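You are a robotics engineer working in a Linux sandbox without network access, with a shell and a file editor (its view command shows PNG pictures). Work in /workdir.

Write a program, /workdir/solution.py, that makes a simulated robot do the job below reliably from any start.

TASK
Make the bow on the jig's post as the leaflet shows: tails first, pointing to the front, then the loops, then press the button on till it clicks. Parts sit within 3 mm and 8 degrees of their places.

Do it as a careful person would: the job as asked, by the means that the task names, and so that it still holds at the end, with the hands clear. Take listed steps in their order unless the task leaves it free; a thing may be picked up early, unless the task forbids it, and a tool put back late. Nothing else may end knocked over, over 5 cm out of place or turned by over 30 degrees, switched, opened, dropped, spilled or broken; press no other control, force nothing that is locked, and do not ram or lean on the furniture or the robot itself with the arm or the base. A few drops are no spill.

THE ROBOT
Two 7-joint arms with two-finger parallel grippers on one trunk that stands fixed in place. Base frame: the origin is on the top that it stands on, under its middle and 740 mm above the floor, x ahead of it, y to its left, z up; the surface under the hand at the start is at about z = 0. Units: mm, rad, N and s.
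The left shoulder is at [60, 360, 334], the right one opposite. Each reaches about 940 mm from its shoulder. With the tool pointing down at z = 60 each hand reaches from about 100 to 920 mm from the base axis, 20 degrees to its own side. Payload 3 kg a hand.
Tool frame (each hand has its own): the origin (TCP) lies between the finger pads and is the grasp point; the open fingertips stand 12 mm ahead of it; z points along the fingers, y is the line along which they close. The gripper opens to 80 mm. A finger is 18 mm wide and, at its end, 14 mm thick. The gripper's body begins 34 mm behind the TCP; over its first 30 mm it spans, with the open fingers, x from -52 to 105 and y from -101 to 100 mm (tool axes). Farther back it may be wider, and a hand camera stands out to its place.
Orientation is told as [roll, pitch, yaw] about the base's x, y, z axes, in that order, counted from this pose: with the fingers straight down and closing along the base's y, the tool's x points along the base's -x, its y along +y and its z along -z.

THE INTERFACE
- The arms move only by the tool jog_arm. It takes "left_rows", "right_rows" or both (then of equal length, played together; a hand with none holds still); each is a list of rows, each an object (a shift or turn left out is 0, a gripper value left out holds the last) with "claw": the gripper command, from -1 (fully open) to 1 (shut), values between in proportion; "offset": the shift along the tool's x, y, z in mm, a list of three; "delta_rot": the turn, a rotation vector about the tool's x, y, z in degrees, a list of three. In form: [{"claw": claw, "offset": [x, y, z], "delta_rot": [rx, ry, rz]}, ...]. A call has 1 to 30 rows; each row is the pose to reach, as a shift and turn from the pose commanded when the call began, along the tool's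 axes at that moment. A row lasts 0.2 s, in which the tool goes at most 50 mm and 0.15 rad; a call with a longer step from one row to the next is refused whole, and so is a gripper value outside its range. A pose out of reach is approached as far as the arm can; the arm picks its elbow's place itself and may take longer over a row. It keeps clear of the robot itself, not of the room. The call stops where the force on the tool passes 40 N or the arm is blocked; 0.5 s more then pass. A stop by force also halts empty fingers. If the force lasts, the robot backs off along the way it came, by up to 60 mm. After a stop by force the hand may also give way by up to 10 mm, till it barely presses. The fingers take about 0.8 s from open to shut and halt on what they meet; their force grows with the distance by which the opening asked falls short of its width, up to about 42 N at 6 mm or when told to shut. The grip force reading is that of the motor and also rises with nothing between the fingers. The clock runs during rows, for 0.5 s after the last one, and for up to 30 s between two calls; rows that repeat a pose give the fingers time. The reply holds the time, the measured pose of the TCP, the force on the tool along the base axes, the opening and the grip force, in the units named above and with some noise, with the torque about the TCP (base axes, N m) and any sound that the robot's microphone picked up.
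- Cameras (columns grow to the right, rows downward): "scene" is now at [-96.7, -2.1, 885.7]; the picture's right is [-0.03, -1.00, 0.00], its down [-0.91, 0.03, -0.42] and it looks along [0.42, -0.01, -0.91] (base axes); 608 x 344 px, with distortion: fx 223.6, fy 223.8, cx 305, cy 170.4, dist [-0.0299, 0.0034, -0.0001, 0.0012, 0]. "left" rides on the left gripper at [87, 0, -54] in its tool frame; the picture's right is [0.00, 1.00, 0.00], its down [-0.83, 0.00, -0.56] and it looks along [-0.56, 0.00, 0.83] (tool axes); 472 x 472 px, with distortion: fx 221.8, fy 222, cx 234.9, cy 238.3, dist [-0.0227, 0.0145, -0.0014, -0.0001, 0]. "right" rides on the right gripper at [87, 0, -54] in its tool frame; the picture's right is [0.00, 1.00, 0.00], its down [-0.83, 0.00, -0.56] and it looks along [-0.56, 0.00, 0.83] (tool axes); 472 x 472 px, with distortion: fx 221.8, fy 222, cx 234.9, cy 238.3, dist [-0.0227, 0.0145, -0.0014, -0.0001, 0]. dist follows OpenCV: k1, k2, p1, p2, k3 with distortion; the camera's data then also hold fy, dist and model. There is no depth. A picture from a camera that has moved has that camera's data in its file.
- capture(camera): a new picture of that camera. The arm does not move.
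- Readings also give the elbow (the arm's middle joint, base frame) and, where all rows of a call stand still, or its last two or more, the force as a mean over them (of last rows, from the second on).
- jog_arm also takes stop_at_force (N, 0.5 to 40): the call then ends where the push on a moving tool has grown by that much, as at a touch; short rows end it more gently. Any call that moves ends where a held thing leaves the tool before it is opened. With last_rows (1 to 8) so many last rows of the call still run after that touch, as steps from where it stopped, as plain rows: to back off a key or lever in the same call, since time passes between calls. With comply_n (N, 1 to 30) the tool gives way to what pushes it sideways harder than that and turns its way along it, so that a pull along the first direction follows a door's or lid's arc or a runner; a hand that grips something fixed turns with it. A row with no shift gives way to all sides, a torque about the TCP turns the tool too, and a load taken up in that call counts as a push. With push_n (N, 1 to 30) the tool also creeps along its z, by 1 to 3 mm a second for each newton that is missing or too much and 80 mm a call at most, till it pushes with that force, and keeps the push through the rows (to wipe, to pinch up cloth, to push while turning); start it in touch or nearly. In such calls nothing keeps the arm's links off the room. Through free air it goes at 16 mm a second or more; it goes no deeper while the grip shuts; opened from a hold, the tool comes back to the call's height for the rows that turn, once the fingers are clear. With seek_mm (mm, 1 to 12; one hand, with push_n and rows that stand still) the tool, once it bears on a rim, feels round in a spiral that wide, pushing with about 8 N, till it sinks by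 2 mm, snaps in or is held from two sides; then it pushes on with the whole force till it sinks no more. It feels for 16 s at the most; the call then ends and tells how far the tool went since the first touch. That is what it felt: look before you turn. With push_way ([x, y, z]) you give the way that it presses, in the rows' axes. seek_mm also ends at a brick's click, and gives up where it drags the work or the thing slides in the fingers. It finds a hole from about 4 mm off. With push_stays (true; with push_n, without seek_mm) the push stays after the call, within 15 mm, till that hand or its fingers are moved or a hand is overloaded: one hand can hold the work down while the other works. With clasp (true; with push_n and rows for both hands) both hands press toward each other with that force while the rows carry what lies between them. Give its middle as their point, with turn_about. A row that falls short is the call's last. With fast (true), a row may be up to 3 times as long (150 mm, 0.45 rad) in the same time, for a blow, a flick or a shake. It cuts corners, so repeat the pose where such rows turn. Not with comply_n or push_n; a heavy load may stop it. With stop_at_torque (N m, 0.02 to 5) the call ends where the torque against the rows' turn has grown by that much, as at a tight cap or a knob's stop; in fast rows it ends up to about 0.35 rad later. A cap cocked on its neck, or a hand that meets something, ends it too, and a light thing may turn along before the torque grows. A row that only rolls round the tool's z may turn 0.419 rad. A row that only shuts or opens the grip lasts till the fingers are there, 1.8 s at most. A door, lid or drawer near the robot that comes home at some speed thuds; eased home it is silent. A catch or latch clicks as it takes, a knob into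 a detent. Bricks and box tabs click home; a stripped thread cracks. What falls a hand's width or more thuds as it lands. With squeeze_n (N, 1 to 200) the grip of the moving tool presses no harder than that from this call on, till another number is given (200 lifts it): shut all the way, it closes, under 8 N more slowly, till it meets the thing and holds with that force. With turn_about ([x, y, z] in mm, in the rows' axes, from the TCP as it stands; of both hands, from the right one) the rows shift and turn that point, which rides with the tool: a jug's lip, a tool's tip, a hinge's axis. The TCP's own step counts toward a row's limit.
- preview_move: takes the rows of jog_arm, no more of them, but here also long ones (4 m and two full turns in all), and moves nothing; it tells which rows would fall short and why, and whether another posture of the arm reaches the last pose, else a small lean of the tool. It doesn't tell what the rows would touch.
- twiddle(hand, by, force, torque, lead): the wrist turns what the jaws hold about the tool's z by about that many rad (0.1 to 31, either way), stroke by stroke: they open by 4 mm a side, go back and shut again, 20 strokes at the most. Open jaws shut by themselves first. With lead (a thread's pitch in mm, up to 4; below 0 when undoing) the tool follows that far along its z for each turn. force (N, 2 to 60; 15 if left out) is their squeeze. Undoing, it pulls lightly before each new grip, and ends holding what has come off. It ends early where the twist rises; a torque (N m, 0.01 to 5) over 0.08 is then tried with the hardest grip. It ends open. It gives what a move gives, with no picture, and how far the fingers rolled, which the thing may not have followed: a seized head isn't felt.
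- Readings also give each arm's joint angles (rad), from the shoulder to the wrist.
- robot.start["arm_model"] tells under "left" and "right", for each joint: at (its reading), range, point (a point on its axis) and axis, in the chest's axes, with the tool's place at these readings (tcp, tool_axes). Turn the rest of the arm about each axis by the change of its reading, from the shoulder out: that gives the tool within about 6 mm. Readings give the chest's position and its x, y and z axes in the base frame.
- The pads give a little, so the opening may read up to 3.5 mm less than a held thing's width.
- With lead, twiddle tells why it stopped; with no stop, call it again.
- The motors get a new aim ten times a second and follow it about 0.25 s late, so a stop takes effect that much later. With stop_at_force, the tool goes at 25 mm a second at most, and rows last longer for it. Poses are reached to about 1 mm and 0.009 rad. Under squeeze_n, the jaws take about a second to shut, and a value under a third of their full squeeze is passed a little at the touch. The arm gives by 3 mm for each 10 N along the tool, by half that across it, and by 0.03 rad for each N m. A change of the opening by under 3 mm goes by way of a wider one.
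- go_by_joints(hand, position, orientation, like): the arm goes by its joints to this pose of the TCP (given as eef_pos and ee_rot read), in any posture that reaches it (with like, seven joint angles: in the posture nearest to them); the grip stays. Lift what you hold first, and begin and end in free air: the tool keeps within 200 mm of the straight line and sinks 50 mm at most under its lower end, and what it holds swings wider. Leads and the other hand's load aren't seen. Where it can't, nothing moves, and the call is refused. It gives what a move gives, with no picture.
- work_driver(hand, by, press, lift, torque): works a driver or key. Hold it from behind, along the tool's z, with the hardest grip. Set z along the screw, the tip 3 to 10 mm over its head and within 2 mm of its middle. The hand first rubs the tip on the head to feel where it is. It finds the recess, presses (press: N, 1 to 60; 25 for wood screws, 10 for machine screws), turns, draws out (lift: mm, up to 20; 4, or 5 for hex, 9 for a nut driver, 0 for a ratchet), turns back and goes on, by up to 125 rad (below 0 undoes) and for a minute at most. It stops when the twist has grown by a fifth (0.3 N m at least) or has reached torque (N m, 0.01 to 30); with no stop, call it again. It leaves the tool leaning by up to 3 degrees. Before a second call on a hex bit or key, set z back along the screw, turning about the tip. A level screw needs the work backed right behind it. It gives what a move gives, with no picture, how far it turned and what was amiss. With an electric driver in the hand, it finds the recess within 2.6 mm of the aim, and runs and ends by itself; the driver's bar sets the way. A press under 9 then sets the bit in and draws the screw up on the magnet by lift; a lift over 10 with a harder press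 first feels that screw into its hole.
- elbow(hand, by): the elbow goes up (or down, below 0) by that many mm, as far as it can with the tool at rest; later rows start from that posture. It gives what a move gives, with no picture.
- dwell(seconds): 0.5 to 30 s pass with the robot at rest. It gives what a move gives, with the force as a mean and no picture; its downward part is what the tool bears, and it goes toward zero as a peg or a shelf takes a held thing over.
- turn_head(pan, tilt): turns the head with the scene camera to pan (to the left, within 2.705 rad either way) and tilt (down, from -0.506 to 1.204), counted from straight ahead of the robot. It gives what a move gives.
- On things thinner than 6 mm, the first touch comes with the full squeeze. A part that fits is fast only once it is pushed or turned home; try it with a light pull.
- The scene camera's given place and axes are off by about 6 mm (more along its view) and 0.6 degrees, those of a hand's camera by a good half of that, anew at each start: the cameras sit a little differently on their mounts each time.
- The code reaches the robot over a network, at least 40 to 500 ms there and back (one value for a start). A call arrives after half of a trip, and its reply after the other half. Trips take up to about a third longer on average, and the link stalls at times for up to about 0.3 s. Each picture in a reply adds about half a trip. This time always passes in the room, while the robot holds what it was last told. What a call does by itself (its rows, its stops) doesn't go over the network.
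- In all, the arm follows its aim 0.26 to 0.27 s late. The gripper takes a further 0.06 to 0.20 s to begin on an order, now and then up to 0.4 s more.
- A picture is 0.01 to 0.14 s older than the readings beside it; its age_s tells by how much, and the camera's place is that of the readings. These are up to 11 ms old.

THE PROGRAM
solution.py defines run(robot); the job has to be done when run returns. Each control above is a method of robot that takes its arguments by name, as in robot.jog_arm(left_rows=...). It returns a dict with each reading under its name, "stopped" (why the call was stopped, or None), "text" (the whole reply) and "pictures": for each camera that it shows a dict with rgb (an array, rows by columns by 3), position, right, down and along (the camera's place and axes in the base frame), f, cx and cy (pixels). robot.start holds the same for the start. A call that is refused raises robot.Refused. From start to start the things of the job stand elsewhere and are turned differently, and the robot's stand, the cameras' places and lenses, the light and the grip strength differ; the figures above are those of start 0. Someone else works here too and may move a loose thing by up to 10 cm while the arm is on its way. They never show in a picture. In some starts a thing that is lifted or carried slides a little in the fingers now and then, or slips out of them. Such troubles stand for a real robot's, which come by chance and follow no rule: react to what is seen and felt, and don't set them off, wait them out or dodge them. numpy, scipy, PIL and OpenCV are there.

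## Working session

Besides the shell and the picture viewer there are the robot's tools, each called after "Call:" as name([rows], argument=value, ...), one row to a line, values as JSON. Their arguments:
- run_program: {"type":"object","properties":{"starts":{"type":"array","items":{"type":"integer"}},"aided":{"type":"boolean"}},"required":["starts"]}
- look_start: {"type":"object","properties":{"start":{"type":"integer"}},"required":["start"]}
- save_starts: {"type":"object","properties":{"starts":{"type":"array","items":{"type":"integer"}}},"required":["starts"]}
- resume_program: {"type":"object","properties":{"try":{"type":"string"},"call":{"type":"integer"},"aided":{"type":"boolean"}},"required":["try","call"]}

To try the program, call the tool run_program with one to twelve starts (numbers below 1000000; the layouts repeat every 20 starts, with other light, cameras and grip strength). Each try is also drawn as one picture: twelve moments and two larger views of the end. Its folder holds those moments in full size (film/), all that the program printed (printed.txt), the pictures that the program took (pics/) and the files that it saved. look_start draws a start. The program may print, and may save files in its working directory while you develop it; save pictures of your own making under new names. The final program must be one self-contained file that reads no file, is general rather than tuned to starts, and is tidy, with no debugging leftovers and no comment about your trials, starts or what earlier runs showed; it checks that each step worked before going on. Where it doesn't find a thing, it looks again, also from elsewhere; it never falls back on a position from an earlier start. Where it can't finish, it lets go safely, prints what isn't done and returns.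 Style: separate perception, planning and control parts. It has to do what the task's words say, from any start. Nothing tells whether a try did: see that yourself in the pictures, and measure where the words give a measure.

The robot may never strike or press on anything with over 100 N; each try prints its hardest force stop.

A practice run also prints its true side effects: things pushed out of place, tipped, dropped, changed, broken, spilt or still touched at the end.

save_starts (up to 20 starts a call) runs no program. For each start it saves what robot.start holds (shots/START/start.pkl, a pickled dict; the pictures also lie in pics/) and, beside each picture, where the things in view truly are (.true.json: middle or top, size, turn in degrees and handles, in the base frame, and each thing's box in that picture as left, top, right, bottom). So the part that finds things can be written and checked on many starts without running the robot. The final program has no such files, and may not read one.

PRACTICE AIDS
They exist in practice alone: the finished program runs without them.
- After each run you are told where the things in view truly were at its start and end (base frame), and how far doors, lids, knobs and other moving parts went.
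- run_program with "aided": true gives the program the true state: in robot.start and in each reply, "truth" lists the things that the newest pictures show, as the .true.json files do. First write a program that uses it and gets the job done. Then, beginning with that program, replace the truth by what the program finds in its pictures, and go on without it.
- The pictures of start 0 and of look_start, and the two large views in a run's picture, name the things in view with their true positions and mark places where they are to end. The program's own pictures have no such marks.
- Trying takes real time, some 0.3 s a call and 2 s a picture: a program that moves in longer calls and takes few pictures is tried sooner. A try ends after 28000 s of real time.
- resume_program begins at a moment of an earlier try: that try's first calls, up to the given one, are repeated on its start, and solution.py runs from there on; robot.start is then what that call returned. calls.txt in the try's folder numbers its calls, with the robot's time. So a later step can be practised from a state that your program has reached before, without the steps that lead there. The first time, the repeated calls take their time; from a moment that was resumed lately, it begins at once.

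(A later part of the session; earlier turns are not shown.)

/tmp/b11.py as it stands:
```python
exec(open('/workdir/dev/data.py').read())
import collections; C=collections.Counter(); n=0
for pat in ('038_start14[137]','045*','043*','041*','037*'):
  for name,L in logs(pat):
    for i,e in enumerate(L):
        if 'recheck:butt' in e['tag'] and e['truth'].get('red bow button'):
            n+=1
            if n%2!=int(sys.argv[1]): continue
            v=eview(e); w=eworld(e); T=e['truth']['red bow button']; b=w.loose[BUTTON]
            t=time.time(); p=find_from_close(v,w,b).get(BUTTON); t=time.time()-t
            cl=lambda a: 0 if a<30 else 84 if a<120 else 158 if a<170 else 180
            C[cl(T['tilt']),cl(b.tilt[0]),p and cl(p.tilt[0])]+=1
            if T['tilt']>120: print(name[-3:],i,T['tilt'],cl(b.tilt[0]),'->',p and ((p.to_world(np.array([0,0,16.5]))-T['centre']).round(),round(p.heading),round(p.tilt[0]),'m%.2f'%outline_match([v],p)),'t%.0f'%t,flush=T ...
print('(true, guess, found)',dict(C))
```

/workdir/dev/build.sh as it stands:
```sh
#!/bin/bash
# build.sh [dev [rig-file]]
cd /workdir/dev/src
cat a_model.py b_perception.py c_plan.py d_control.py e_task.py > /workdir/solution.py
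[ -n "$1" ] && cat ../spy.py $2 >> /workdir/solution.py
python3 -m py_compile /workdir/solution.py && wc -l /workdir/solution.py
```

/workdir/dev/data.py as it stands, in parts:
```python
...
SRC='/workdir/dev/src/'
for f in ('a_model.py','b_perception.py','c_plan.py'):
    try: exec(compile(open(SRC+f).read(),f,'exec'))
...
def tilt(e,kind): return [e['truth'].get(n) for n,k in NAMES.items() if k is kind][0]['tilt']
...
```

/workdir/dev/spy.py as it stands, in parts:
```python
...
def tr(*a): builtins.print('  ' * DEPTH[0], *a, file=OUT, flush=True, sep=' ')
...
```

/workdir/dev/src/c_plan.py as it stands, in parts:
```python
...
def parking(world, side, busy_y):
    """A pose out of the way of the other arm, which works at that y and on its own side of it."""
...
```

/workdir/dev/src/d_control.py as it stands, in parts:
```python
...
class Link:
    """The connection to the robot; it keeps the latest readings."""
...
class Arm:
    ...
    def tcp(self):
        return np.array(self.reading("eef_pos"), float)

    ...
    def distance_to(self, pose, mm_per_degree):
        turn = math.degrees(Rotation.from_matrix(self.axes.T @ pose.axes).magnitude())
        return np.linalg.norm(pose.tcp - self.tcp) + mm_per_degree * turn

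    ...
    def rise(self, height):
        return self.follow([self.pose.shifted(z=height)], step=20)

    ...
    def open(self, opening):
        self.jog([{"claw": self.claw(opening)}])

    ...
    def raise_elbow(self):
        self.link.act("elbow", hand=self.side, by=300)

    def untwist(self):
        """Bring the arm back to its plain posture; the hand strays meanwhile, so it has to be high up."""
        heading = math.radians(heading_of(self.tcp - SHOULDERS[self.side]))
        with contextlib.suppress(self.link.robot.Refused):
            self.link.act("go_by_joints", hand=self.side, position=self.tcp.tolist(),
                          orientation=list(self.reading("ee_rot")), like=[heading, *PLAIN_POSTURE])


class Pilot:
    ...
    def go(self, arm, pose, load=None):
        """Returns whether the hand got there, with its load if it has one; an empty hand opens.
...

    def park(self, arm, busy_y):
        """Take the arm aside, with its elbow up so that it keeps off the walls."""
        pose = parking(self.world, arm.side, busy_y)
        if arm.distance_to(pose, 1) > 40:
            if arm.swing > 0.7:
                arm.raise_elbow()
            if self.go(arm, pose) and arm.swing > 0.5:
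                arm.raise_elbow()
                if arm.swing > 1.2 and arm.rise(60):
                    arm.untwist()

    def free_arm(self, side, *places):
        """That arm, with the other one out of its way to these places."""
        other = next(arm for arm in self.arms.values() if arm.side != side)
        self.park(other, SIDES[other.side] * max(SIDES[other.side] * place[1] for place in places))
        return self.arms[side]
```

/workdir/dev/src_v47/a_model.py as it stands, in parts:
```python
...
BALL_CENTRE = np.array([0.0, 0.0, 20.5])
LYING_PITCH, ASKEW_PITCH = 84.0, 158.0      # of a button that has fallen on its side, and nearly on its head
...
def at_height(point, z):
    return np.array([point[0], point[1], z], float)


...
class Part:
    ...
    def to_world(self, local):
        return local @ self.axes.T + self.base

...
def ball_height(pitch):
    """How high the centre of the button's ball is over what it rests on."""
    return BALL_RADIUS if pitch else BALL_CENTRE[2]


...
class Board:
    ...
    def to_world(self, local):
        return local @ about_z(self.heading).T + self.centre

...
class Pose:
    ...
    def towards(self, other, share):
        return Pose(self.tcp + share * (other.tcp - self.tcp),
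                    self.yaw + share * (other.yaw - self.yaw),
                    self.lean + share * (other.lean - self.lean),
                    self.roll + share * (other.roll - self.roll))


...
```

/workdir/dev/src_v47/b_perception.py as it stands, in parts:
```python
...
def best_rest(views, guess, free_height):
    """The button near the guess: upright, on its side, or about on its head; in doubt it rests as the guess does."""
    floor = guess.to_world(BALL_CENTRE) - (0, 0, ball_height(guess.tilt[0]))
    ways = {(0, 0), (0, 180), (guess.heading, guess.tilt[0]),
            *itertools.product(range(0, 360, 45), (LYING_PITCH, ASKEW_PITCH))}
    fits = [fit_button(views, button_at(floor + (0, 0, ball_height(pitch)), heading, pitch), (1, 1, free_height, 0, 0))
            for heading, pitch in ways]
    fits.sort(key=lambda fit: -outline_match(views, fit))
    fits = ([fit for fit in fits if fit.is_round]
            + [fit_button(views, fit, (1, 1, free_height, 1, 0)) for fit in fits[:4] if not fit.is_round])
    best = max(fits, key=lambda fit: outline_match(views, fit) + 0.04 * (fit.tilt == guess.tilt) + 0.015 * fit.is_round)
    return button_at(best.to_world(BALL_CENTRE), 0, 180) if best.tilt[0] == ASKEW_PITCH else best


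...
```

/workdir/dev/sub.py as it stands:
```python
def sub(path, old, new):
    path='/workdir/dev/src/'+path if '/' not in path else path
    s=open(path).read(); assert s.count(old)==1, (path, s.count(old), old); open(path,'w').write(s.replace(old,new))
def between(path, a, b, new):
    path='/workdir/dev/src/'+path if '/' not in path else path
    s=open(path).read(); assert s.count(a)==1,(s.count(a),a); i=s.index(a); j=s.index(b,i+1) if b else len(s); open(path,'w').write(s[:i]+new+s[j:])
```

```bash
cd /workdir; cat > /tmp/ed.py <<'EOF'
exec(open('/workdir/dev/sub.py').read())
sub('b_perception.py', '''    """The button near the guess: upright, on its side, or about on its head; in doubt it rests as the guess does."""
    floor = guess.to_world(BALL_CENTRE) - (0, 0, ball_height(guess.tilt[0]))
    ways = {(0, 0), (0, 180), (guess.heading, guess.tilt[0]),
            *itertools.product(range(0, 360, 45), (LYING_PITCH, ASKEW_PITCH))}
''', '''    """The button near the guess: upright, on its side, or about on its head; in doubt it rests as the guess does.

    Seen from its top, a lying button looks as if it stood on its head; but it doesn't get there by itself.
    """
    floor = guess.to_world(BALL_CENTRE) - (0, 0, ball_height(guess.tilt[0]))
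    ways = {(0, 0), (guess.heading, guess.tilt[0]), *itertools.product(range(0, 360, 45), [LYING_PITCH])}
    if guess.tilt[0] != LYING_PITCH:
        ways |= {(0, 180), *itertools.product(range(0, 360, 45), [ASKEW_PITCH])}
''')
between('d_control.py', '    def park(self, arm, busy_y):', '    def free_arm(', '''    def park(self, arm, busy_y):
        """Take the arm aside in two legs, and keep its elbow up so that it stays off the walls."""
        pose = parking(self.world, arm.side, busy_y)
        if arm.distance_to(pose, 1) > 40:
            halfway = arm.pose.towards(pose, 0.6)
            for stop in (replace(halfway, tcp=at_height(halfway.tcp, pose.tcp[2])), pose):
                if arm.swing > 0.4:
                    arm.raise_elbow()
                arrived = self.go(arm, stop)
            if arrived and arm.swing > 0.4:
                arm.raise_elbow()
                if arm.swing > 1.2 and arm.rise(60):
                    arm.untwist()

''')
EOF
cat dev/sub.py; python3 /tmp/ed.py; sed -n '/def park(self/,/def free_arm/p' dev/src/d_control.py; sed -i "s/'038_start14\[137\]','045\*'/'048*','047*','038_start14[137]','045*'/" /tmp/b11.py; (timeout 550 python3 /tmp/b11.py 0 > /tmp/o0 2>&1 & timeout 550 python3 /tmp/b11.py 1 > /tmp/o1 2>&1; wait); cat /tmp/o0 /tmp/o1 | cut -c1-200
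```

```text
def sub(path, old, new):
    path='/workdir/dev/src/'+path if '/' not in path else path
    s=open(path).read(); assert s.count(old)==1, (path, s.count(old), old); open(path,'w').write(s.replace(old,new))
def between(path, a, b, new):
    path='/workdir/dev/src/'+path if '/' not in path else path
    s=open(path).read(); assert s.count(a)==1,(s.count(a),a); i=s.index(a); j=s.index(b,i+1) if b else len(s); open(path,'w').write(s[:i]+new+s[j:])
    def park(self, arm, busy_y):
        """Take the arm aside in two legs, and keep its elbow up so that it stays off the walls."""
        pose = parking(self.world, arm.side, busy_y)
        if arm.distance_to(pose, 1) > 40:
            halfway = arm.pose.towards(pose, 0.6)
            for stop in (replace(halfway, tcp=at_height(halfway.tcp, pose.tcp[2])), pose):
                if arm.swing > 0.4:
                    arm.raise_elbow()
                arrived = self.go(arm, stop)
            if arrived and arm.swing > 0.4:
                arm.raise_elbow()
                if arm.swing > 1.2 and arm.rise(60):
                    arm.untwist()

    def free_arm(self, side, *places):
141 46 180 180 -> (array([ 0., -1., -0.]), 0, 180, 'm0.92') t3
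153 36 158 180 -> None t3
161 40 180 0 -> (array([ 1., -1., -0.]), 0, 180, 'm0.92') t3
162 42 158 180 -> None t3
161 46 180 180 -> (array([ 0., -1., -0.]), 0, 180, 'm0.89') t3
164 43 180 180 -> (array([ 1.,  0., -0.]), 0, 180, 'm0.88') t3
166 44 180 0 -> (array([ 1., -1., -0.]), 0, 180, 'm0.91') t2
168 41 180 0 -> (array([ 0.,  0., -0.]), 0, 180, 'm0.90') t2
147 15 180 0 -> (array([ 1., -0., -0.]), 0, 180, 'm0.82') t2
153 39 180 0 -> (array([ 1., -1., -0.]), 0, 180, 'm0.92') t3
156 48 180 0 -> (array([-1., -0., -0.]), 0, 180, 'm0.89') t2
164 43 158 0 -> None t3
164 45 158 180 -> (array([ 3., -1., -0.]), 0, 180, 'm0.85') t3
168 43 180 0 -> (array([-0.,  0., -0.]), 0, 180, 'm0.90') t2
168 61 158 0 -> (array([-2., -1., -0.]), 0, 180, 'm0.75') t3
168 63 158 84 -> (array([ 2., -1., -5.]), 168, 84, 'm0.65') t2
168 65 158 84 -> (array([ 3.,  0., -5.]), 198, 84, 'm0.64') t2
168 67 158 0 -> None t2
168 73 158 180 -> (array([ 3.,  0., -0.]), 0, 180, 'm0.86') t2
(true, guess, found) {(84, 84, 84): 47, (180, 180, 180): 3, (0, 0, 0): 45, (158, 180, None): 2, (84, 180, 84): 9, (180, 0, 180): 7, (158, 0, None): 2, (158, 180, 180): 2, (158, 0, 180): 1, (158, 84, 8
141 45 180 0 -> (array([-0., -1., -0.]), 0, 180, 'm0.93') t3
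161 41 180 180 -> (array([ 1., -0., -0.]), 0, 180, 'm0.89') t2
161 45 180 0 -> (array([ 1., -2., -0.]), 0, 180, 'm0.92') t3
164 42 180 0 -> (array([ 1., -0., -0.]), 0, 180, 'm0.91') t3
166 45 180 180 -> (array([ 1.,  0., -0.]), 0, 180, 'm0.88') t2
168 42 180 180 -> (array([-0.,  0., -0.]), 0, 180, 'm0.88') t2
153 40 180 180 -> (array([ 0., -0., -0.]), 0, 180, 'm0.89') t2
156 49 180 180 -> (array([-0., -0., -0.]), 0, 180, 'm0.90') t2
164 44 158 84 -> (array([-3., -0., -5.]), 39, 84, 'm0.65') t2
168 44 180 180 -> (array([-0.,  0., -0.]), 0, 180, 'm0.89') t2
168 58 158 0 -> None t3
168 62 158 180 -> None t3
168 64 158 180 -> None t3
168 66 158 180 -> None t3
168 72 158 0 -> (array([-2.,  0., -0.]), 0, 180, 'm0.87') t3
153 11 180 0 -> (array([ 1., -1., -0.]), 0, 180, 'm0.92') t3
(true, guess, found) {(0, 0, 0): 48, (84, 84, 84): 52, (180, 0, 180): 4, (180, 180, 180): 6, (84, 84, None): 2, (84, 180, 84): 1, (158, 84, 84): 1, (158, 0, None): 1, (158, 180, None): 3, (158, 0, 180
```

```bash
cd /workdir; dev/build.sh dev /workdir/dev/rig_flip.py
```

```text
2301 /workdir/solution.py
```

Call:
run_program(starts=[153,161,141,162,178,191], aided=true)

```text
start 153: the program ran to its end; ended at 639 s after 428 calls; force stops 0; side effects: none; picture: runs/049_start153/film.png
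truly, at the start (base frame, mm): banded ribbon tails middle [437.0, 629.0, 6.0], turned -103.0 degrees; red striped ribbon loops middle [195.0, 42.0, 15.0], turned -67.0 degrees; dotted ribbon loops middle [335.0, 33.0, 15.0], turned -90.0 degrees; small lime ribbon loops middle [469.0, 73.0, 20.0], turned -79.0 degrees; red bow button middle [445.0, -92.0, 17.0], turned 139.0 degrees; bow leaflet middle [652.0, 357.0, 133.0], turned -94.0 degrees; green bow back middle [360.0, 320.0, 51.0], turned -90.0 degrees
truly, at the end (base frame, mm): banded ribbon tails middle [304.0, 320.0, 25.0], turned -89.0 degrees; snowflake ribbon loops middle [360.0, 320.0, 46.0], turned 121.0 degrees; red striped ribbon loops middle [360.0, 320.0, 58.0], turned 61.0 degrees; dotted ribbon loops middle [360.0, 320.0, 70.0], turned 1.0 degrees; small lime ribbon loops middle [360.0, 320.0, 87.0], turned -90.0 degrees; red bow button middle [360.0, 320.0, 96.0], turned -13.0 degrees
The bow is made.
true turns [1, 1, 1, 1, 0] calls 428 recover find_again find_again find_again recover find_again

start 161: the program ran to its end; ended at 777 s after 507 calls; force stops 0; side effects: none; picture: runs/049_start161/film.png
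truly, at the start (base frame, mm): banded ribbon tails middle [438.0, 588.0, 6.0], turned -87.0 degrees; snowflake ribbon loops middle [151.0, 543.0, 15.0], turned 87.0 degrees; red striped ribbon loops middle [224.0, 1.0, 15.0], turned -85.0 degrees; dotted ribbon loops middle [308.0, -12.0, 15.0], turned -86.0 degrees; small lime ribbon loops middle [532.0, 68.0, 20.0], turned -108.0 degrees; red bow button middle [533.0, -45.0, 17.0], turned -52.0 degrees; green bow back middle [360.0, 320.0, 51.0], turned -90.0 degrees; bow leaflet middle [643.0, 426.0, 133.0], turned -89.0 degrees
truly, at the end (base frame, mm): banded ribbon tails middle [305.0, 320.0, 25.0], turned -90.0 degrees; snowflake ribbon loops middle [361.0, 320.0, 46.0], turned -60.0 degrees; red striped ribbon loops middle [360.0, 320.0, 58.0], turned 60.0 degrees; dotted ribbon loops middle [360.0, 320.0, 70.0], turned 0.0 degrees; small lime ribbon loops middle [360.0, 321.0, 87.0], turned -90.0 degrees; red bow button middle [360.0, 320.0, 96.0], turned -83.0 degrees
The bow is made.
true turns [0, 0, 0, 0, 0] calls 507 recover !go untwist find_again find_again find_again find_again recover find_again

start 141: the program ran to its end; ended at 799 s after 533 calls; force stops 0; side effects: none; picture: runs/049_start141/film.png
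truly, at the start (base frame, mm): banded ribbon tails middle [438.0, 588.0, 6.0], turned -87.0 degrees; red striped ribbon loops middle [224.0, 1.0, 15.0], turned -85.0 degrees; dotted ribbon loops middle [308.0, -12.0, 15.0], turned -86.0 degrees; small lime ribbon loops middle [532.0, 68.0, 20.0], turned -108.0 degrees; red bow button middle [533.0, -45.0, 17.0], turned -52.0 degrees; bow leaflet middle [643.0, 426.0, 133.0], turned -89.0 degrees; green bow back middle [360.0, 320.0, 51.0], turned -90.0 degrees
truly, at the end (base frame, mm): banded ribbon tails middle [305.0, 320.0, 25.0], turned -90.0 degrees; snowflake ribbon loops middle [361.0, 320.0, 46.0], turned -59.0 degrees; red striped ribbon loops middle [361.0, 320.0, 58.0], turned 60.0 degrees; dotted ribbon loops middle [361.0, 320.0, 70.0], turned 0.0 degrees; small lime ribbon loops middle [361.0, 320.0, 87.0], turned -90.0 degrees; red bow button middle [360.0, 320.0, 96.0], turned 67.0 degrees
The bow is made.
true turns [0, 1, 0, 0, 0] calls 533 slip recover slip recover recover find_again find_again find_again recover find_again recover

start 162: the program ran to its end; ended at 846 s after 534 calls; force stops 0; side effects: none; picture: runs/049_start162/film.png
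truly, at the start (base frame, mm): banded ribbon tails middle [535.0, 641.0, 6.0], turned -132.0 degrees; red striped ribbon loops middle [159.0, 114.0, 15.0], turned -55.0 degrees; dotted ribbon loops middle [324.0, -4.0, 15.0], turned -82.0 degrees; small lime ribbon loops middle [454.0, 50.0, 20.0], turned -109.0 degrees; red bow button middle [585.0, -38.0, 17.0], turned -26.0 degrees; bow leaflet middle [620.0, 236.0, 133.0], turned -91.0 degrees; green bow back middle [360.0, 320.0, 51.0], turned -90.0 degrees
truly, at the end (base frame, mm): banded ribbon tails middle [304.0, 320.0, 25.0], turned -89.0 degrees; snowflake ribbon loops middle [360.0, 320.0, 46.0], turned 121.0 degrees; red striped ribbon loops middle [359.0, 320.0, 58.0], turned 60.0 degrees; dotted ribbon loops middle [359.0, 320.0, 70.0], turned 0.0 degrees; small lime ribbon loops middle [359.0, 321.0, 87.0], turned -90.0 degrees; red bow button middle [360.0, 320.0, 96.0], turned -22.0 degrees
The bow is made.
true turns [1, 1, 0, 0, 0] calls 534 recover find_again find_again find_again find_again recover find_again find_again

start 178: the program ran to its end; ended at 946 s after 508 calls; force stops 0; side effects: none; picture: runs/049_start178/film.png
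truly, at the start (base frame, mm): banded ribbon tails middle [457.0, 572.0, 6.0], turned -96.0 degrees; snowflake ribbon loops middle [183.0, 553.0, 15.0], turned -120.0 degrees; red striped ribbon loops middle [194.0, 65.0, 15.0], turned -97.0 degrees; dotted ribbon loops middle [311.0, 51.0, 15.0], turned -104.0 degrees; small lime ribbon loops middle [448.0, 85.0, 20.0], turned -95.0 degrees; red bow button middle [574.0, -39.0, 17.0], turned -122.0 degrees; bow leaflet middle [633.0, 245.0, 133.0], turned -86.0 degrees; green bow back middle [360.0, 320.0, 51.0], turned -90.0 degrees
truly, at the end (base frame, mm): banded ribbon tails middle [304.0, 321.0, 25.0], turned -90.0 degrees; snowflake ribbon loops middle [360.0, 320.0, 46.0], turned 120.0 degrees; red striped ribbon loops middle [359.0, 320.0, 58.0], turned 59.0 degrees; dotted ribbon loops middle [359.0, 320.0, 70.0], turned 0.0 degrees; small lime ribbon loops middle [359.0, 320.0, 87.0], turned -90.0 degrees; red bow button middle [360.0, 320.0, 96.0], turned 44.0 degrees
The bow is made.
true turns [0, 0, -1, 0, 0] calls 508 recover find_again find_again find_again find_again recover find_again

start 191: the program ran to its end; ended at 829 s after 449 calls; force stops 0; side effects: none; picture: runs/049_start191/film.png
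truly, at the start (base frame, mm): banded ribbon tails middle [454.0, 638.0, 6.0], turned -37.0 degrees; snowflake ribbon loops middle [195.0, 572.0, 15.0], turned -106.0 degrees; red striped ribbon loops middle [211.0, 51.0, 15.0], turned -107.0 degrees; dotted ribbon loops middle [338.0, -11.0, 15.0], turned -112.0 degrees; small lime ribbon loops middle [438.0, 99.0, 20.0], turned -91.0 degrees; red bow button middle [443.0, 1.0, 17.0], turned 0.0 degrees; bow leaflet middle [625.0, 287.0, 133.0], turned -97.0 degrees; green bow back middle [360.0, 320.0, 51.0], turned -90.0 degrees
truly, at the end (base frame, mm): banded ribbon tails middle [306.0, 321.0, 25.0], turned -90.0 degrees; snowflake ribbon loops middle [360.0, 320.0, 46.0], turned 120.0 degrees; red striped ribbon loops middle [360.0, 321.0, 58.0], turned 60.0 degrees; dotted ribbon loops middle [360.0, 320.0, 70.0], turned 0.0 degrees; small lime ribbon loops middle [360.0, 321.0, 87.0], turned -90.0 degrees; red bow button middle [360.0, 320.0, 96.0], turned -118.0 degrees
The bow is made.
true turns [0, 0, 0, 0, 0] calls 449 recover find_again find_again find_again recover find_again
```

```bash
cd /workdir; for d in runs/049*; do echo $d; grep -E "ELBOW|was blocked|STOP" $d/trace.txt | cut -c1-200 | head -10; done; grep -B8 -A6 "go(.*False" runs/049_start161/trace.txt | cut -c1-200 | head -60
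```

```text
runs/049_start141
     STOP 32 stopped in row 7 (left hand): the held thing left the tool; the commanded pose is now the measured one
     STOP 141 stopped in row 9 (right hand): the held thing left the tool; the commanded pose is now the measured one
           ELBOW jog_arm [-5.1, -468.3, 634.4] [0.724, -0.606, -0.501, 2.567, -0.307, 1.138, 0.265] ['inspect:butt', 'go']
runs/049_start153
runs/049_start161
       ELBOW jog_arm [-5.5, -453.5, 638.6] [0.667, -0.581, -0.414, 2.567, -0.243, 1.129, 0.209] ['inspect:butt', 'go']
runs/049_start162
           ELBOW jog_arm [-18.5, -451.9, 635.5] [0.559, -0.604, -0.456, 2.571, -0.279, 1.136, 0.237] ['inspect:butt', 'go']
runs/049_start178
       ELBOW jog_arm [1.0, -457.0, 642.6] [0.7, -0.576, -0.436, 2.557, -0.257, 1.126, 0.229] ['inspect:butt', 'go']
       ELBOW jog_arm [17.1, -510.8, 621.1] [0.965, -0.679, -0.675, 2.546, -0.438, 1.19, 0.361] ['inspect:butt', 'go']
runs/049_start191
       ELBOW jog_arm [86.8, -466.8, 640.8] [1.319, -0.499, -0.674, 2.407, -0.377, 1.398, -0.182] ['inspect:butt', 'go']
       preview:  18: joint 7 at its end (1 is at the shoulder); short by 1.0 mm and 0.244 rad; another posture of the arm reaches the la
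       preview:  18: joint 1, 7 at its end (1 is at the shoulder); short by 3.0 mm and 0.087 rad; another posture of the arm reaches the
       elbow left [-0.773, 0.778, 1.429, 2.644, -1.532, 1.208, -3.643]
       preview:  3: joint 7 at its end (1 is at the shoulder); short by 6.0 mm and 0.07 rad; another posture of the arm reaches the last
       preview:  9: joint 7 at its end (1 is at the shoulder); short by 5.0 mm and 0.227 rad; another posture of the arm reaches the las
       preview:  2: joint 7 at its end (1 is at the shoulder); short by 6.0 mm and 0.07 rad; another posture of the arm reaches the last
       preview:  2: joint 7 at its end (1 is at the shoulder); short by 19.0 mm and 0.105 rad; another posture of the arm reaches the la
       preview:  2: joint 7 at its end (1 is at the shoulder); short by 17.0 mm and 0.07 rad; another posture of the arm reaches the las
       = go(left Pose[ 343.   53.   71. -399.  -32.    0.]) -> False 
          at Pose[ 376.  136.   94. -314.  -26.   -1.] [-0.773, 0.778, 1.429, 2.644, -1.532, 1.208, -3.643]
     < hover -> False 
     > hover(Plan(right 180/104.0 w25.0 SHIFT butt[343.3  79.   10.4] h225 t[84.  0.] c2)) call 224
       elbow left [-0.773, 0.778, 1.429, 2.644, -1.532, 1.208, -3.643]
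       elbow left [-2.852, 1.052, 2.51, 2.749, -0.36, 1.393, -1.602]
       elbow left [-2.84, 1.103, 2.154, 2.498, -0.846, 1.503, 0.737]
```

```bash
cd /workdir; grep -B14 -A6 "510.8" runs/049_start178/trace.txt | cut -c1-200; grep -n "" runs/049_start178/calls.txt | sed -n 1,3p | cut -c1-300
```

```text
   > lower_to(right Pose[440. 104.  16. 129. -32.   0.]) call 330
     = feel_down(right Pose[440. 104.  16. 129. -32.   0.] 4) -> 0.7 
   < lower_to -> True 
   > take(right Plan(right 180/52 w25.0 SHIFT butt[425.  123.1   0. ] h120 c10)) call 335
   < take -> True 
   > carry(right Plan(right 180/52 w25.0 SHIFT butt[425.  123.1   0. ] h120 c10)) call 336
   < carry -> True 
   > put_down(right butt[425.  123.1   0. ] h120) call 340
     = feel_down(right Pose[426. 119.  24. -60.  52.  -0.] 4 3) -> 1.4 
   < put_down -> True 
   > find_again(butt [425.  123.1   0. ]) call 344
     > inspect(butt [425.  123.1   0. ]) call 344
       elbow right [1.089, 0.6, -0.386, 2.018, 1.497, 1.079, 0.681]
       elbow right [1.173, -0.229, -0.66, 2.229, 0.133, 1.346, 0.794]
       ELBOW jog_arm [17.1, -510.8, 621.1] [0.965, -0.679, -0.675, 2.546, -0.438, 1.19, 0.361] ['inspect:butt', 'go']
       elbow right [0.456, -0.538, -0.229, 2.564, -0.131, 1.107, 0.101]
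       pic 45 left call 354
       pic 46 left call 361
       = find_resting(butt [425.  123.1   0. ]) -> butt[424.5 122.6   0. ] h0 ERR[-0.5 -0.4  0.  -0. ] tilt0 cpu 12
     < inspect -> butt[424.5 122.6   0. ] h0 ERR[-0.5 -0.4  0.  -0. ] tilt0 cpu 13
   < find_again -> butt[424.5 122.6   0. ] h0 ERR[-0.5 -0.4  0.  -0. ] tilt0 cpu 13
1:1 1.6 s jog_arm
2:2 3.4 s jog_arm
3:3 3.9 s preview_move
```

```bash
cd /workdir; cat > /tmp/ed.py <<'EOF'
exec(open('/workdir/dev/sub.py').read())
between('d_control.py', '    def park(self, arm, busy_y):', '    def free_arm(', '''    def park(self, arm, busy_y):
        """Take the arm aside by stages, and keep its elbow up so that it stays off the walls."""
        pose = parking(self.world, arm.side, busy_y)
        if arm.distance_to(pose, 1) <= 40:
            return
        start = replace(arm.pose, tcp=at_height(arm.tcp, pose.tcp[2]))
        for share in (0.4, 0.7, 1.0):
            if arm.swing > 0.4:
                arm.raise_elbow()
            arrived = self.go(arm, start.towards(pose, share))
        if arrived and arm.swing > 0.4:
            arm.raise_elbow()
            if arm.swing > 1.2 and arm.rise(60):
                arm.untwist()

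''')
EOF
python3 /tmp/ed.py; cat > dev/rig_elbow.py <<'EOF'
_act = Link.act; YMIN = [0]
def _act2(self, control, **k):
    r = _act(self, control, **k)
    if r['right_elbow'][1] < min(YMIN[0], -450): YMIN[0] = r['right_elbow'][1]; tr('ELBOW', control, r['right_elbow'], r['right_joint angles'], STACK[-2:])
    return r
Link.act = _act2
EOF
cat dev/build.sh; tail -30 dev/spy.py; dev/build.sh; python3 dev/lint.py; rm -rf dev/src_v50; cp -r dev/src dev/src_v50
```

```text
#!/bin/bash
# build.sh [dev [rig-file]]
cd /workdir/dev/src
cat a_model.py b_perception.py c_plan.py d_control.py e_task.py > /workdir/solution.py
[ -n "$1" ] && cat ../spy.py $2 >> /workdir/solution.py
python3 -m py_compile /workdir/solution.py && wc -l /workdir/solution.py
        dt = time.process_time() - t
        if not (only_false and r) and (r is not None or not enter): tr('<' if enter else '=', f.__name__ if enter else head, '->', brief(r, True), f'cpu {dt:.0f}' if dt > 3 else '')
        if f.__name__ in ('recover', 'put_back', 'slide') or f.__name__ == 'find_again' and 'recover' not in str(STACK): NOTES.append(f.__name__)
        if f.__name__ in ('go', 'lower_to', 'take', 'thread') and not r:
            NOTES.extend(['!' + f.__name__] * (f.__name__ != 'go' or a[1].opening > 10))
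            if f.__name__ == 'go': tr('   at', brief(a[1].pose), a[1].reading('joint angles'))
        return r
    return g
for cls in (Scout, Builder):
    for n, f in list(vars(cls).items()):
        if callable(f) and not n.startswith('_') and n not in ('scene_views', 'views_of', 'faults', 'view_from', 'build', 'carry_out', 'let_go'): setattr(cls, n, traced(f))
Pilot.go = traced(Pilot.go, False, True)
_fd = traced(Arm.feel_down, False)
def _feel(self, *a, **k):
    r = _fd(self, *a, **k)
    if r > 5 and 'press_home' not in STACK: tr('   force', self.reading('wrist_force'), 'off', self.tcp - a[0].tcp, self.reading('joint angles'), str(self.link.readings['stopped'])[:60])
    return r
Arm.feel_down = _feel
for n in ('find_board', 'fit_board', 'fit_post', 'find_leaflet', 'find_wall', 'find_parts', 'measure_part', 'find_mount', 'find_resting'):
    if n in globals(): globals()[n] = traced(globals()[n], False)
_run = run
def run(robot):
    spy = SPY[0] = Spy(robot)
    if 'rig' in globals(): rig(spy)
    try: _run(spy)
    except Exception: say(traceback.format_exc()[-700:])
    finally:
        if spy.T: say('true turns', [int(wrap(spy.part(k).heading - k.heading, k.period)) for k in RECIPE[:5] if spy.part(k)], 'calls', spy.n, ' '.join(NOTES))
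        else: say('calls', spy.n, ' '.join(NOTES))
        pickle.dump(LOG, open('log.pkl', 'wb'))
2158 /workdir/solution.py
unused local banded_print along
unused run
long lines []
```

Call:
run_program(starts=[200,201,202,203,204,205,206,207,208,209], aided=false)

```text
start 200: the program ran to its end; ended at 432 s after 344 calls; force stops 0; side effects: none; picture: runs/050_start200/film.png
truly, at the start (base frame, mm): banded ribbon tails middle [434.0, 306.0, 6.0], turned -113.0 degrees; snowflake ribbon loops middle [196.0, 267.0, 15.0], turned -112.0 degrees; red striped ribbon loops middle [174.0, -207.0, 15.0], turned -62.0 degrees; dotted ribbon loops middle [303.0, -236.0, 15.0], turned -85.0 degrees; small lime ribbon loops middle [467.0, -249.0, 20.0], turned -118.0 degrees; red bow button middle [489.0, -362.0, 17.0], turned -75.0 degrees; bow leaflet middle [643.0, 34.0, 133.0], turned -89.0 degrees
truly, at the end (base frame, mm): banded ribbon tails middle [304.0, 19.0, 25.0], turned -89.0 degrees; snowflake ribbon loops middle [360.0, 20.0, 46.0], turned -60.0 degrees; red striped ribbon loops middle [360.0, 19.0, 58.0], turned -119.0 degrees; dotted ribbon loops middle [360.0, 20.0, 70.0], turned 180.0 degrees; small lime ribbon loops middle [360.0, 20.0, 87.0], turned -90.0 degrees; red bow button middle [360.0, 20.0, 96.0], turned -60.0 degrees
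The bow is made.

start 201: the program ran to its end; ended at 288 s after 198 calls; force stops 0; side effects: none; picture: runs/050_start201/film.png
truly, at the start (base frame, mm): banded ribbon tails middle [438.0, 588.0, 6.0], turned -87.0 degrees; red striped ribbon loops middle [224.0, 1.0, 15.0], turned -85.0 degrees; dotted ribbon loops middle [308.0, -12.0, 15.0], turned -86.0 degrees; small lime ribbon loops middle [532.0, 68.0, 20.0], turned -108.0 degrees; red bow button middle [533.0, -45.0, 17.0], turned -52.0 degrees; bow leaflet middle [643.0, 427.0, 133.0], turned -89.0 degrees; green bow back middle [360.0, 320.0, 51.0], turned -90.0 degrees
truly, at the end (base frame, mm): banded ribbon tails middle [304.0, 319.0, 25.0], turned -89.0 degrees; snowflake ribbon loops middle [360.0, 320.0, 46.0], turned -60.0 degrees; red striped ribbon loops middle [360.0, 320.0, 58.0], turned 61.0 degrees; dotted ribbon loops middle [360.0, 320.0, 70.0], turned 1.0 degrees; small lime ribbon loops middle [360.0, 320.0, 87.0], turned -90.0 degrees; red bow button middle [360.0, 320.0, 96.0], turned -67.0 degrees
The bow is made.

start 202: the program ran to its end; ended at 283 s after 211 calls; force stops 0; side effects: none; picture: runs/050_start202/film.png
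truly, at the start (base frame, mm): banded ribbon tails middle [535.0, 641.0, 6.0], turned -132.0 degrees; red striped ribbon loops middle [159.0, 114.0, 15.0], turned -55.0 degrees; dotted ribbon loops middle [324.0, -4.0, 15.0], turned -82.0 degrees; small lime ribbon loops middle [454.0, 50.0, 20.0], turned -109.0 degrees; red bow button middle [585.0, -38.0, 17.0], turned -26.0 degrees; bow leaflet middle [620.0, 236.0, 133.0], turned -91.0 degrees; green bow back middle [360.0, 320.0, 51.0], turned -90.0 degrees
truly, at the end (base frame, mm): banded ribbon tails middle [304.0, 319.0, 25.0], turned -90.0 degrees; snowflake ribbon loops middle [359.0, 320.0, 46.0], turned 120.0 degrees; red striped ribbon loops middle [359.0, 320.0, 58.0], turned 60.0 degrees; dotted ribbon loops middle [360.0, 320.0, 70.0], turned 1.0 degrees; small lime ribbon loops middle [359.0, 320.0, 87.0], turned -91.0 degrees; red bow button middle [360.0, 320.0, 96.0], turned -26.0 degrees
The bow is made.

start 203: the program ran to its end; ended at 338 s after 241 calls; force stops 0; side effects: none; picture: runs/050_start203/film.png
truly, at the start (base frame, mm): banded ribbon tails middle [354.0, 328.0, 6.0], turned -88.0 degrees; snowflake ribbon loops middle [200.0, 334.0, 15.0], turned -109.0 degrees; red striped ribbon loops middle [147.0, -199.0, 15.0], turned -67.0 degrees; dotted ribbon loops middle [280.0, -248.0, 15.0], turned -104.0 degrees; small lime ribbon loops middle [402.0, -194.0, 20.0], turned -81.0 degrees; red bow button middle [373.0, -309.0, 17.0], turned 132.0 degrees; bow leaflet middle [583.0, 96.0, 133.0], turned -89.0 degrees
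truly, at the end (base frame, mm): banded ribbon tails middle [255.0, 21.0, 25.0], turned -90.0 degrees; snowflake ribbon loops middle [310.0, 21.0, 46.0], turned 121.0 degrees; red striped ribbon loops middle [310.0, 20.0, 58.0], turned -119.0 degrees; dotted ribbon loops middle [311.0, 21.0, 70.0], turned 180.0 degrees; small lime ribbon loops middle [311.0, 20.0, 87.0], turned -90.0 degrees; red bow button middle [310.0, 20.0, 96.0], turned 162.0 degrees; bow leaflet middle [583.0, 96.0, 133.0], turned -89.0 degrees
The bow is made.

start 204: the program ran to its end; ended at 231 s after 173 calls; force stops 0; side effects: none; picture: runs/050_start204/film.png
truly, at the start (base frame, mm): banded ribbon tails middle [480.0, 415.0, 6.0], turned -97.0 degrees; snowflake ribbon loops middle [252.0, 423.0, 15.0], turned 89.0 degrees; red striped ribbon loops middle [154.0, -74.0, 15.0], turned -111.0 degrees; dotted ribbon loops middle [346.0, -196.0, 15.0], turned -94.0 degrees; small lime ribbon loops middle [443.0, -132.0, 20.0], turned -79.0 degrees; red bow button middle [463.0, -243.0, 17.0], turned -106.0 degrees; bow leaflet middle [602.0, 74.0, 133.0], turned -87.0 degrees; green bow back middle [360.0, 120.0, 51.0], turned -90.0 degrees
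truly, at the end (base frame, mm): banded ribbon tails middle [304.0, 120.0, 25.0], turned -90.0 degrees; snowflake ribbon loops middle [360.0, 120.0, 46.0], turned -60.0 degrees; red striped ribbon loops middle [360.0, 120.0, 58.0], turned -120.0 degrees; dotted ribbon loops middle [361.0, 121.0, 70.0], turned 180.0 degrees; small lime ribbon loops middle [361.0, 121.0, 87.0], turned -90.0 degrees; red bow button middle [360.0, 120.0, 96.0], turned -106.0 degrees
The bow is made.

start 205: the program ran to its end; ended at 273 s after 216 calls; force stops 0; side effects: none; picture: runs/050_start205/film.png
truly, at the start (base frame, mm): banded ribbon tails middle [466.0, 407.0, 6.0], turned -80.0 degrees; snowflake ribbon loops middle [232.0, 345.0, 15.0], turned 64.0 degrees; red striped ribbon loops middle [220.0, -193.0, 15.0], turned 59.0 degrees; dotted ribbon loops middle [368.0, -145.0, 15.0], turned -112.0 degrees; small lime ribbon loops middle [489.0, -141.0, 20.0], turned -118.0 degrees; red bow button middle [537.0, -265.0, 17.0], turned -139.0 degrees; bow leaflet middle [651.0, 85.0, 133.0], turned -91.0 degrees; green bow back middle [360.0, 120.0, 51.0], turned -90.0 degrees
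truly, at the end (base frame, mm): banded ribbon tails middle [305.0, 118.0, 25.0], turned -89.0 degrees; snowflake ribbon loops middle [361.0, 120.0, 46.0], turned -60.0 degrees; red striped ribbon loops middle [360.0, 120.0, 58.0], turned 60.0 degrees; dotted ribbon loops middle [360.0, 120.0, 70.0], turned -179.0 degrees; small lime ribbon loops middle [361.0, 121.0, 87.0], turned -91.0 degrees; red bow button middle [360.0, 120.0, 96.0], turned -138.0 degrees
The bow is made.

start 206: the program ran to its end; ended at 304 s after 235 calls; force stops 0; side effects: none; picture: runs/050_start206/film.png
truly, at the start (base frame, mm): banded ribbon tails middle [414.0, 426.0, 6.0], turned 120.0 degrees; snowflake ribbon loops middle [226.0, 459.0, 15.0], turned -75.0 degrees; red striped ribbon loops middle [120.0, -117.0, 15.0], turned -107.0 degrees; dotted ribbon loops middle [306.0, -190.0, 15.0], turned -105.0 degrees; small lime ribbon loops middle [404.0, -124.0, 20.0], turned 99.0 degrees; red bow button middle [515.0, -162.0, 17.0], turned -84.0 degrees; bow leaflet middle [601.0, 90.0, 133.0], turned -89.0 degrees
truly, at the end (base frame, mm): banded ribbon tails middle [254.0, 118.0, 25.0], turned -88.0 degrees; snowflake ribbon loops middle [309.0, 120.0, 46.0], turned 120.0 degrees; red striped ribbon loops middle [310.0, 121.0, 58.0], turned -118.0 degrees; dotted ribbon loops middle [309.0, 120.0, 70.0], turned -179.0 degrees; small lime ribbon loops middle [310.0, 121.0, 87.0], turned 91.0 degrees; red bow button middle [310.0, 120.0, 96.0], turned 82.0 degrees
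The bow is made.

start 207: the program ran to its end; ended at 365 s after 249 calls; force stops 0; side effects: none; picture: runs/050_start207/film.png
truly, at the start (base frame, mm): banded ribbon tails middle [435.0, 380.0, 6.0], turned -90.0 degrees; snowflake ribbon loops middle [243.0, 405.0, 15.0], turned -87.0 degrees; red striped ribbon loops middle [135.0, -134.0, 15.0], turned 92.0 degrees; dotted ribbon loops middle [267.0, -193.0, 15.0], turned -102.0 degrees; small lime ribbon loops middle [516.0, -157.0, 20.0], turned -23.0 degrees; red bow button middle [456.0, -240.0, 17.0], turned -83.0 degrees; bow leaflet middle [616.0, 150.0, 133.0], turned -89.0 degrees; green bow back middle [360.0, 120.0, 51.0], turned -90.0 degrees
truly, at the end (base frame, mm): banded ribbon tails middle [305.0, 120.0, 25.0], turned -90.0 degrees; snowflake ribbon loops middle [360.0, 120.0, 46.0], turned 121.0 degrees; red striped ribbon loops middle [360.0, 120.0, 58.0], turned 60.0 degrees; dotted ribbon loops middle [360.0, 120.0, 70.0], turned -180.0 degrees; small lime ribbon loops middle [360.0, 120.0, 87.0], turned 90.0 degrees; red bow button middle [360.0, 120.0, 96.0], turned -83.0 degrees
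The bow is made.

start 208: the program ran to its end; ended at 269 s after 214 calls; force stops 0; side effects: none; picture: runs/050_start208/film.png
truly, at the start (base frame, mm): banded ribbon tails middle [451.0, 266.0, 6.0], turned -112.0 degrees; snowflake ribbon loops middle [257.0, 307.0, 15.0], turned 98.0 degrees; red striped ribbon loops middle [217.0, -300.0, 15.0], turned -69.0 degrees; dotted ribbon loops middle [354.0, -309.0, 15.0], turned -88.0 degrees; small lime ribbon loops middle [433.0, -291.0, 20.0], turned -81.0 degrees; red bow button middle [513.0, -283.0, 17.0], turned -28.0 degrees; bow leaflet middle [660.0, -50.0, 133.0], turned -90.0 degrees; green bow back middle [360.0, -30.0, 51.0], turned -90.0 degrees
truly, at the end (base frame, mm): banded ribbon tails middle [305.0, -30.0, 25.0], turned -90.0 degrees; snowflake ribbon loops middle [360.0, -30.0, 46.0], turned 120.0 degrees; red striped ribbon loops middle [360.0, -30.0, 58.0], turned -120.0 degrees; dotted ribbon loops middle [360.0, -29.0, 70.0], turned 179.0 degrees; small lime ribbon loops middle [360.0, -29.0, 87.0], turned -91.0 degrees; red bow button middle [360.0, -30.0, 96.0], turned 2.0 degrees
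The bow is made.

start 209: the program ran to its end; ended at 223 s after 178 calls; force stops 0; side effects: none; picture: runs/050_start209/film.png
truly, at the start (base frame, mm): banded ribbon tails middle [444.0, 309.0, 6.0], turned -87.0 degrees; snowflake ribbon loops middle [256.0, 319.0, 15.0], turned -111.0 degrees; red striped ribbon loops middle [256.0, -233.0, 15.0], turned -106.0 degrees; dotted ribbon loops middle [374.0, -307.0, 15.0], turned -91.0 degrees; small lime ribbon loops middle [457.0, -231.0, 20.0], turned -110.0 degrees; red bow button middle [546.0, -275.0, 17.0], turned -9.0 degrees; bow leaflet middle [634.0, -16.0, 133.0], turned -88.0 degrees; green bow back middle [360.0, 20.0, 51.0], turned -90.0 degrees
truly, at the end (base frame, mm): banded ribbon tails middle [305.0, 19.0, 25.0], turned -90.0 degrees; snowflake ribbon loops middle [360.0, 20.0, 46.0], turned 120.0 degrees; red striped ribbon loops middle [360.0, 19.0, 58.0], turned -119.0 degrees; dotted ribbon loops middle [361.0, 20.0, 70.0], turned 0.0 degrees; small lime ribbon loops middle [360.0, 19.0, 87.0], turned -90.0 degrees; red bow button middle [360.0, 20.0, 96.0], turned -9.0 degrees
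The bow is made.
```

```bash
cd /workdir; cp solution.py dev/solution_v50.py; ls runs/050_start200; sed -n 1,8p runs/050_start200/calls.txt; for d in runs/050*; do echo $d $(grep -ciE "left the tool" $d/calls.txt) $(grep -ciE "blocked" $d/calls.txt); done; awk '{$1="";$2="";$3=""; print}' runs/050*/calls.txt | sort | uniq -c | sort -rn | head -20 | cut -c1-200
```

```text
calls.txt
film
film.png
pics
printed.txt
solution.py
1 1.2 s jog_arm
2 2.4 s jog_arm
3 2.6 s preview_move
4 4.6 s jog_arm
5 4.7 s preview_move
6 6.5 s jog_arm
7 6.6 s capture
8 6.7 s capture
runs/050_start200 0 0
runs/050_start201 0 0
runs/050_start202 0 0
runs/050_start203 0 0
runs/050_start204 0 0
runs/050_start205 0 0
runs/050_start206 0 0
runs/050_start207 0 0
runs/050_start208 0 0
runs/050_start209 0 0
   1420    jog_arm
    478    preview_move
    315    capture
     45    elbow
      1    go_by_joints
```

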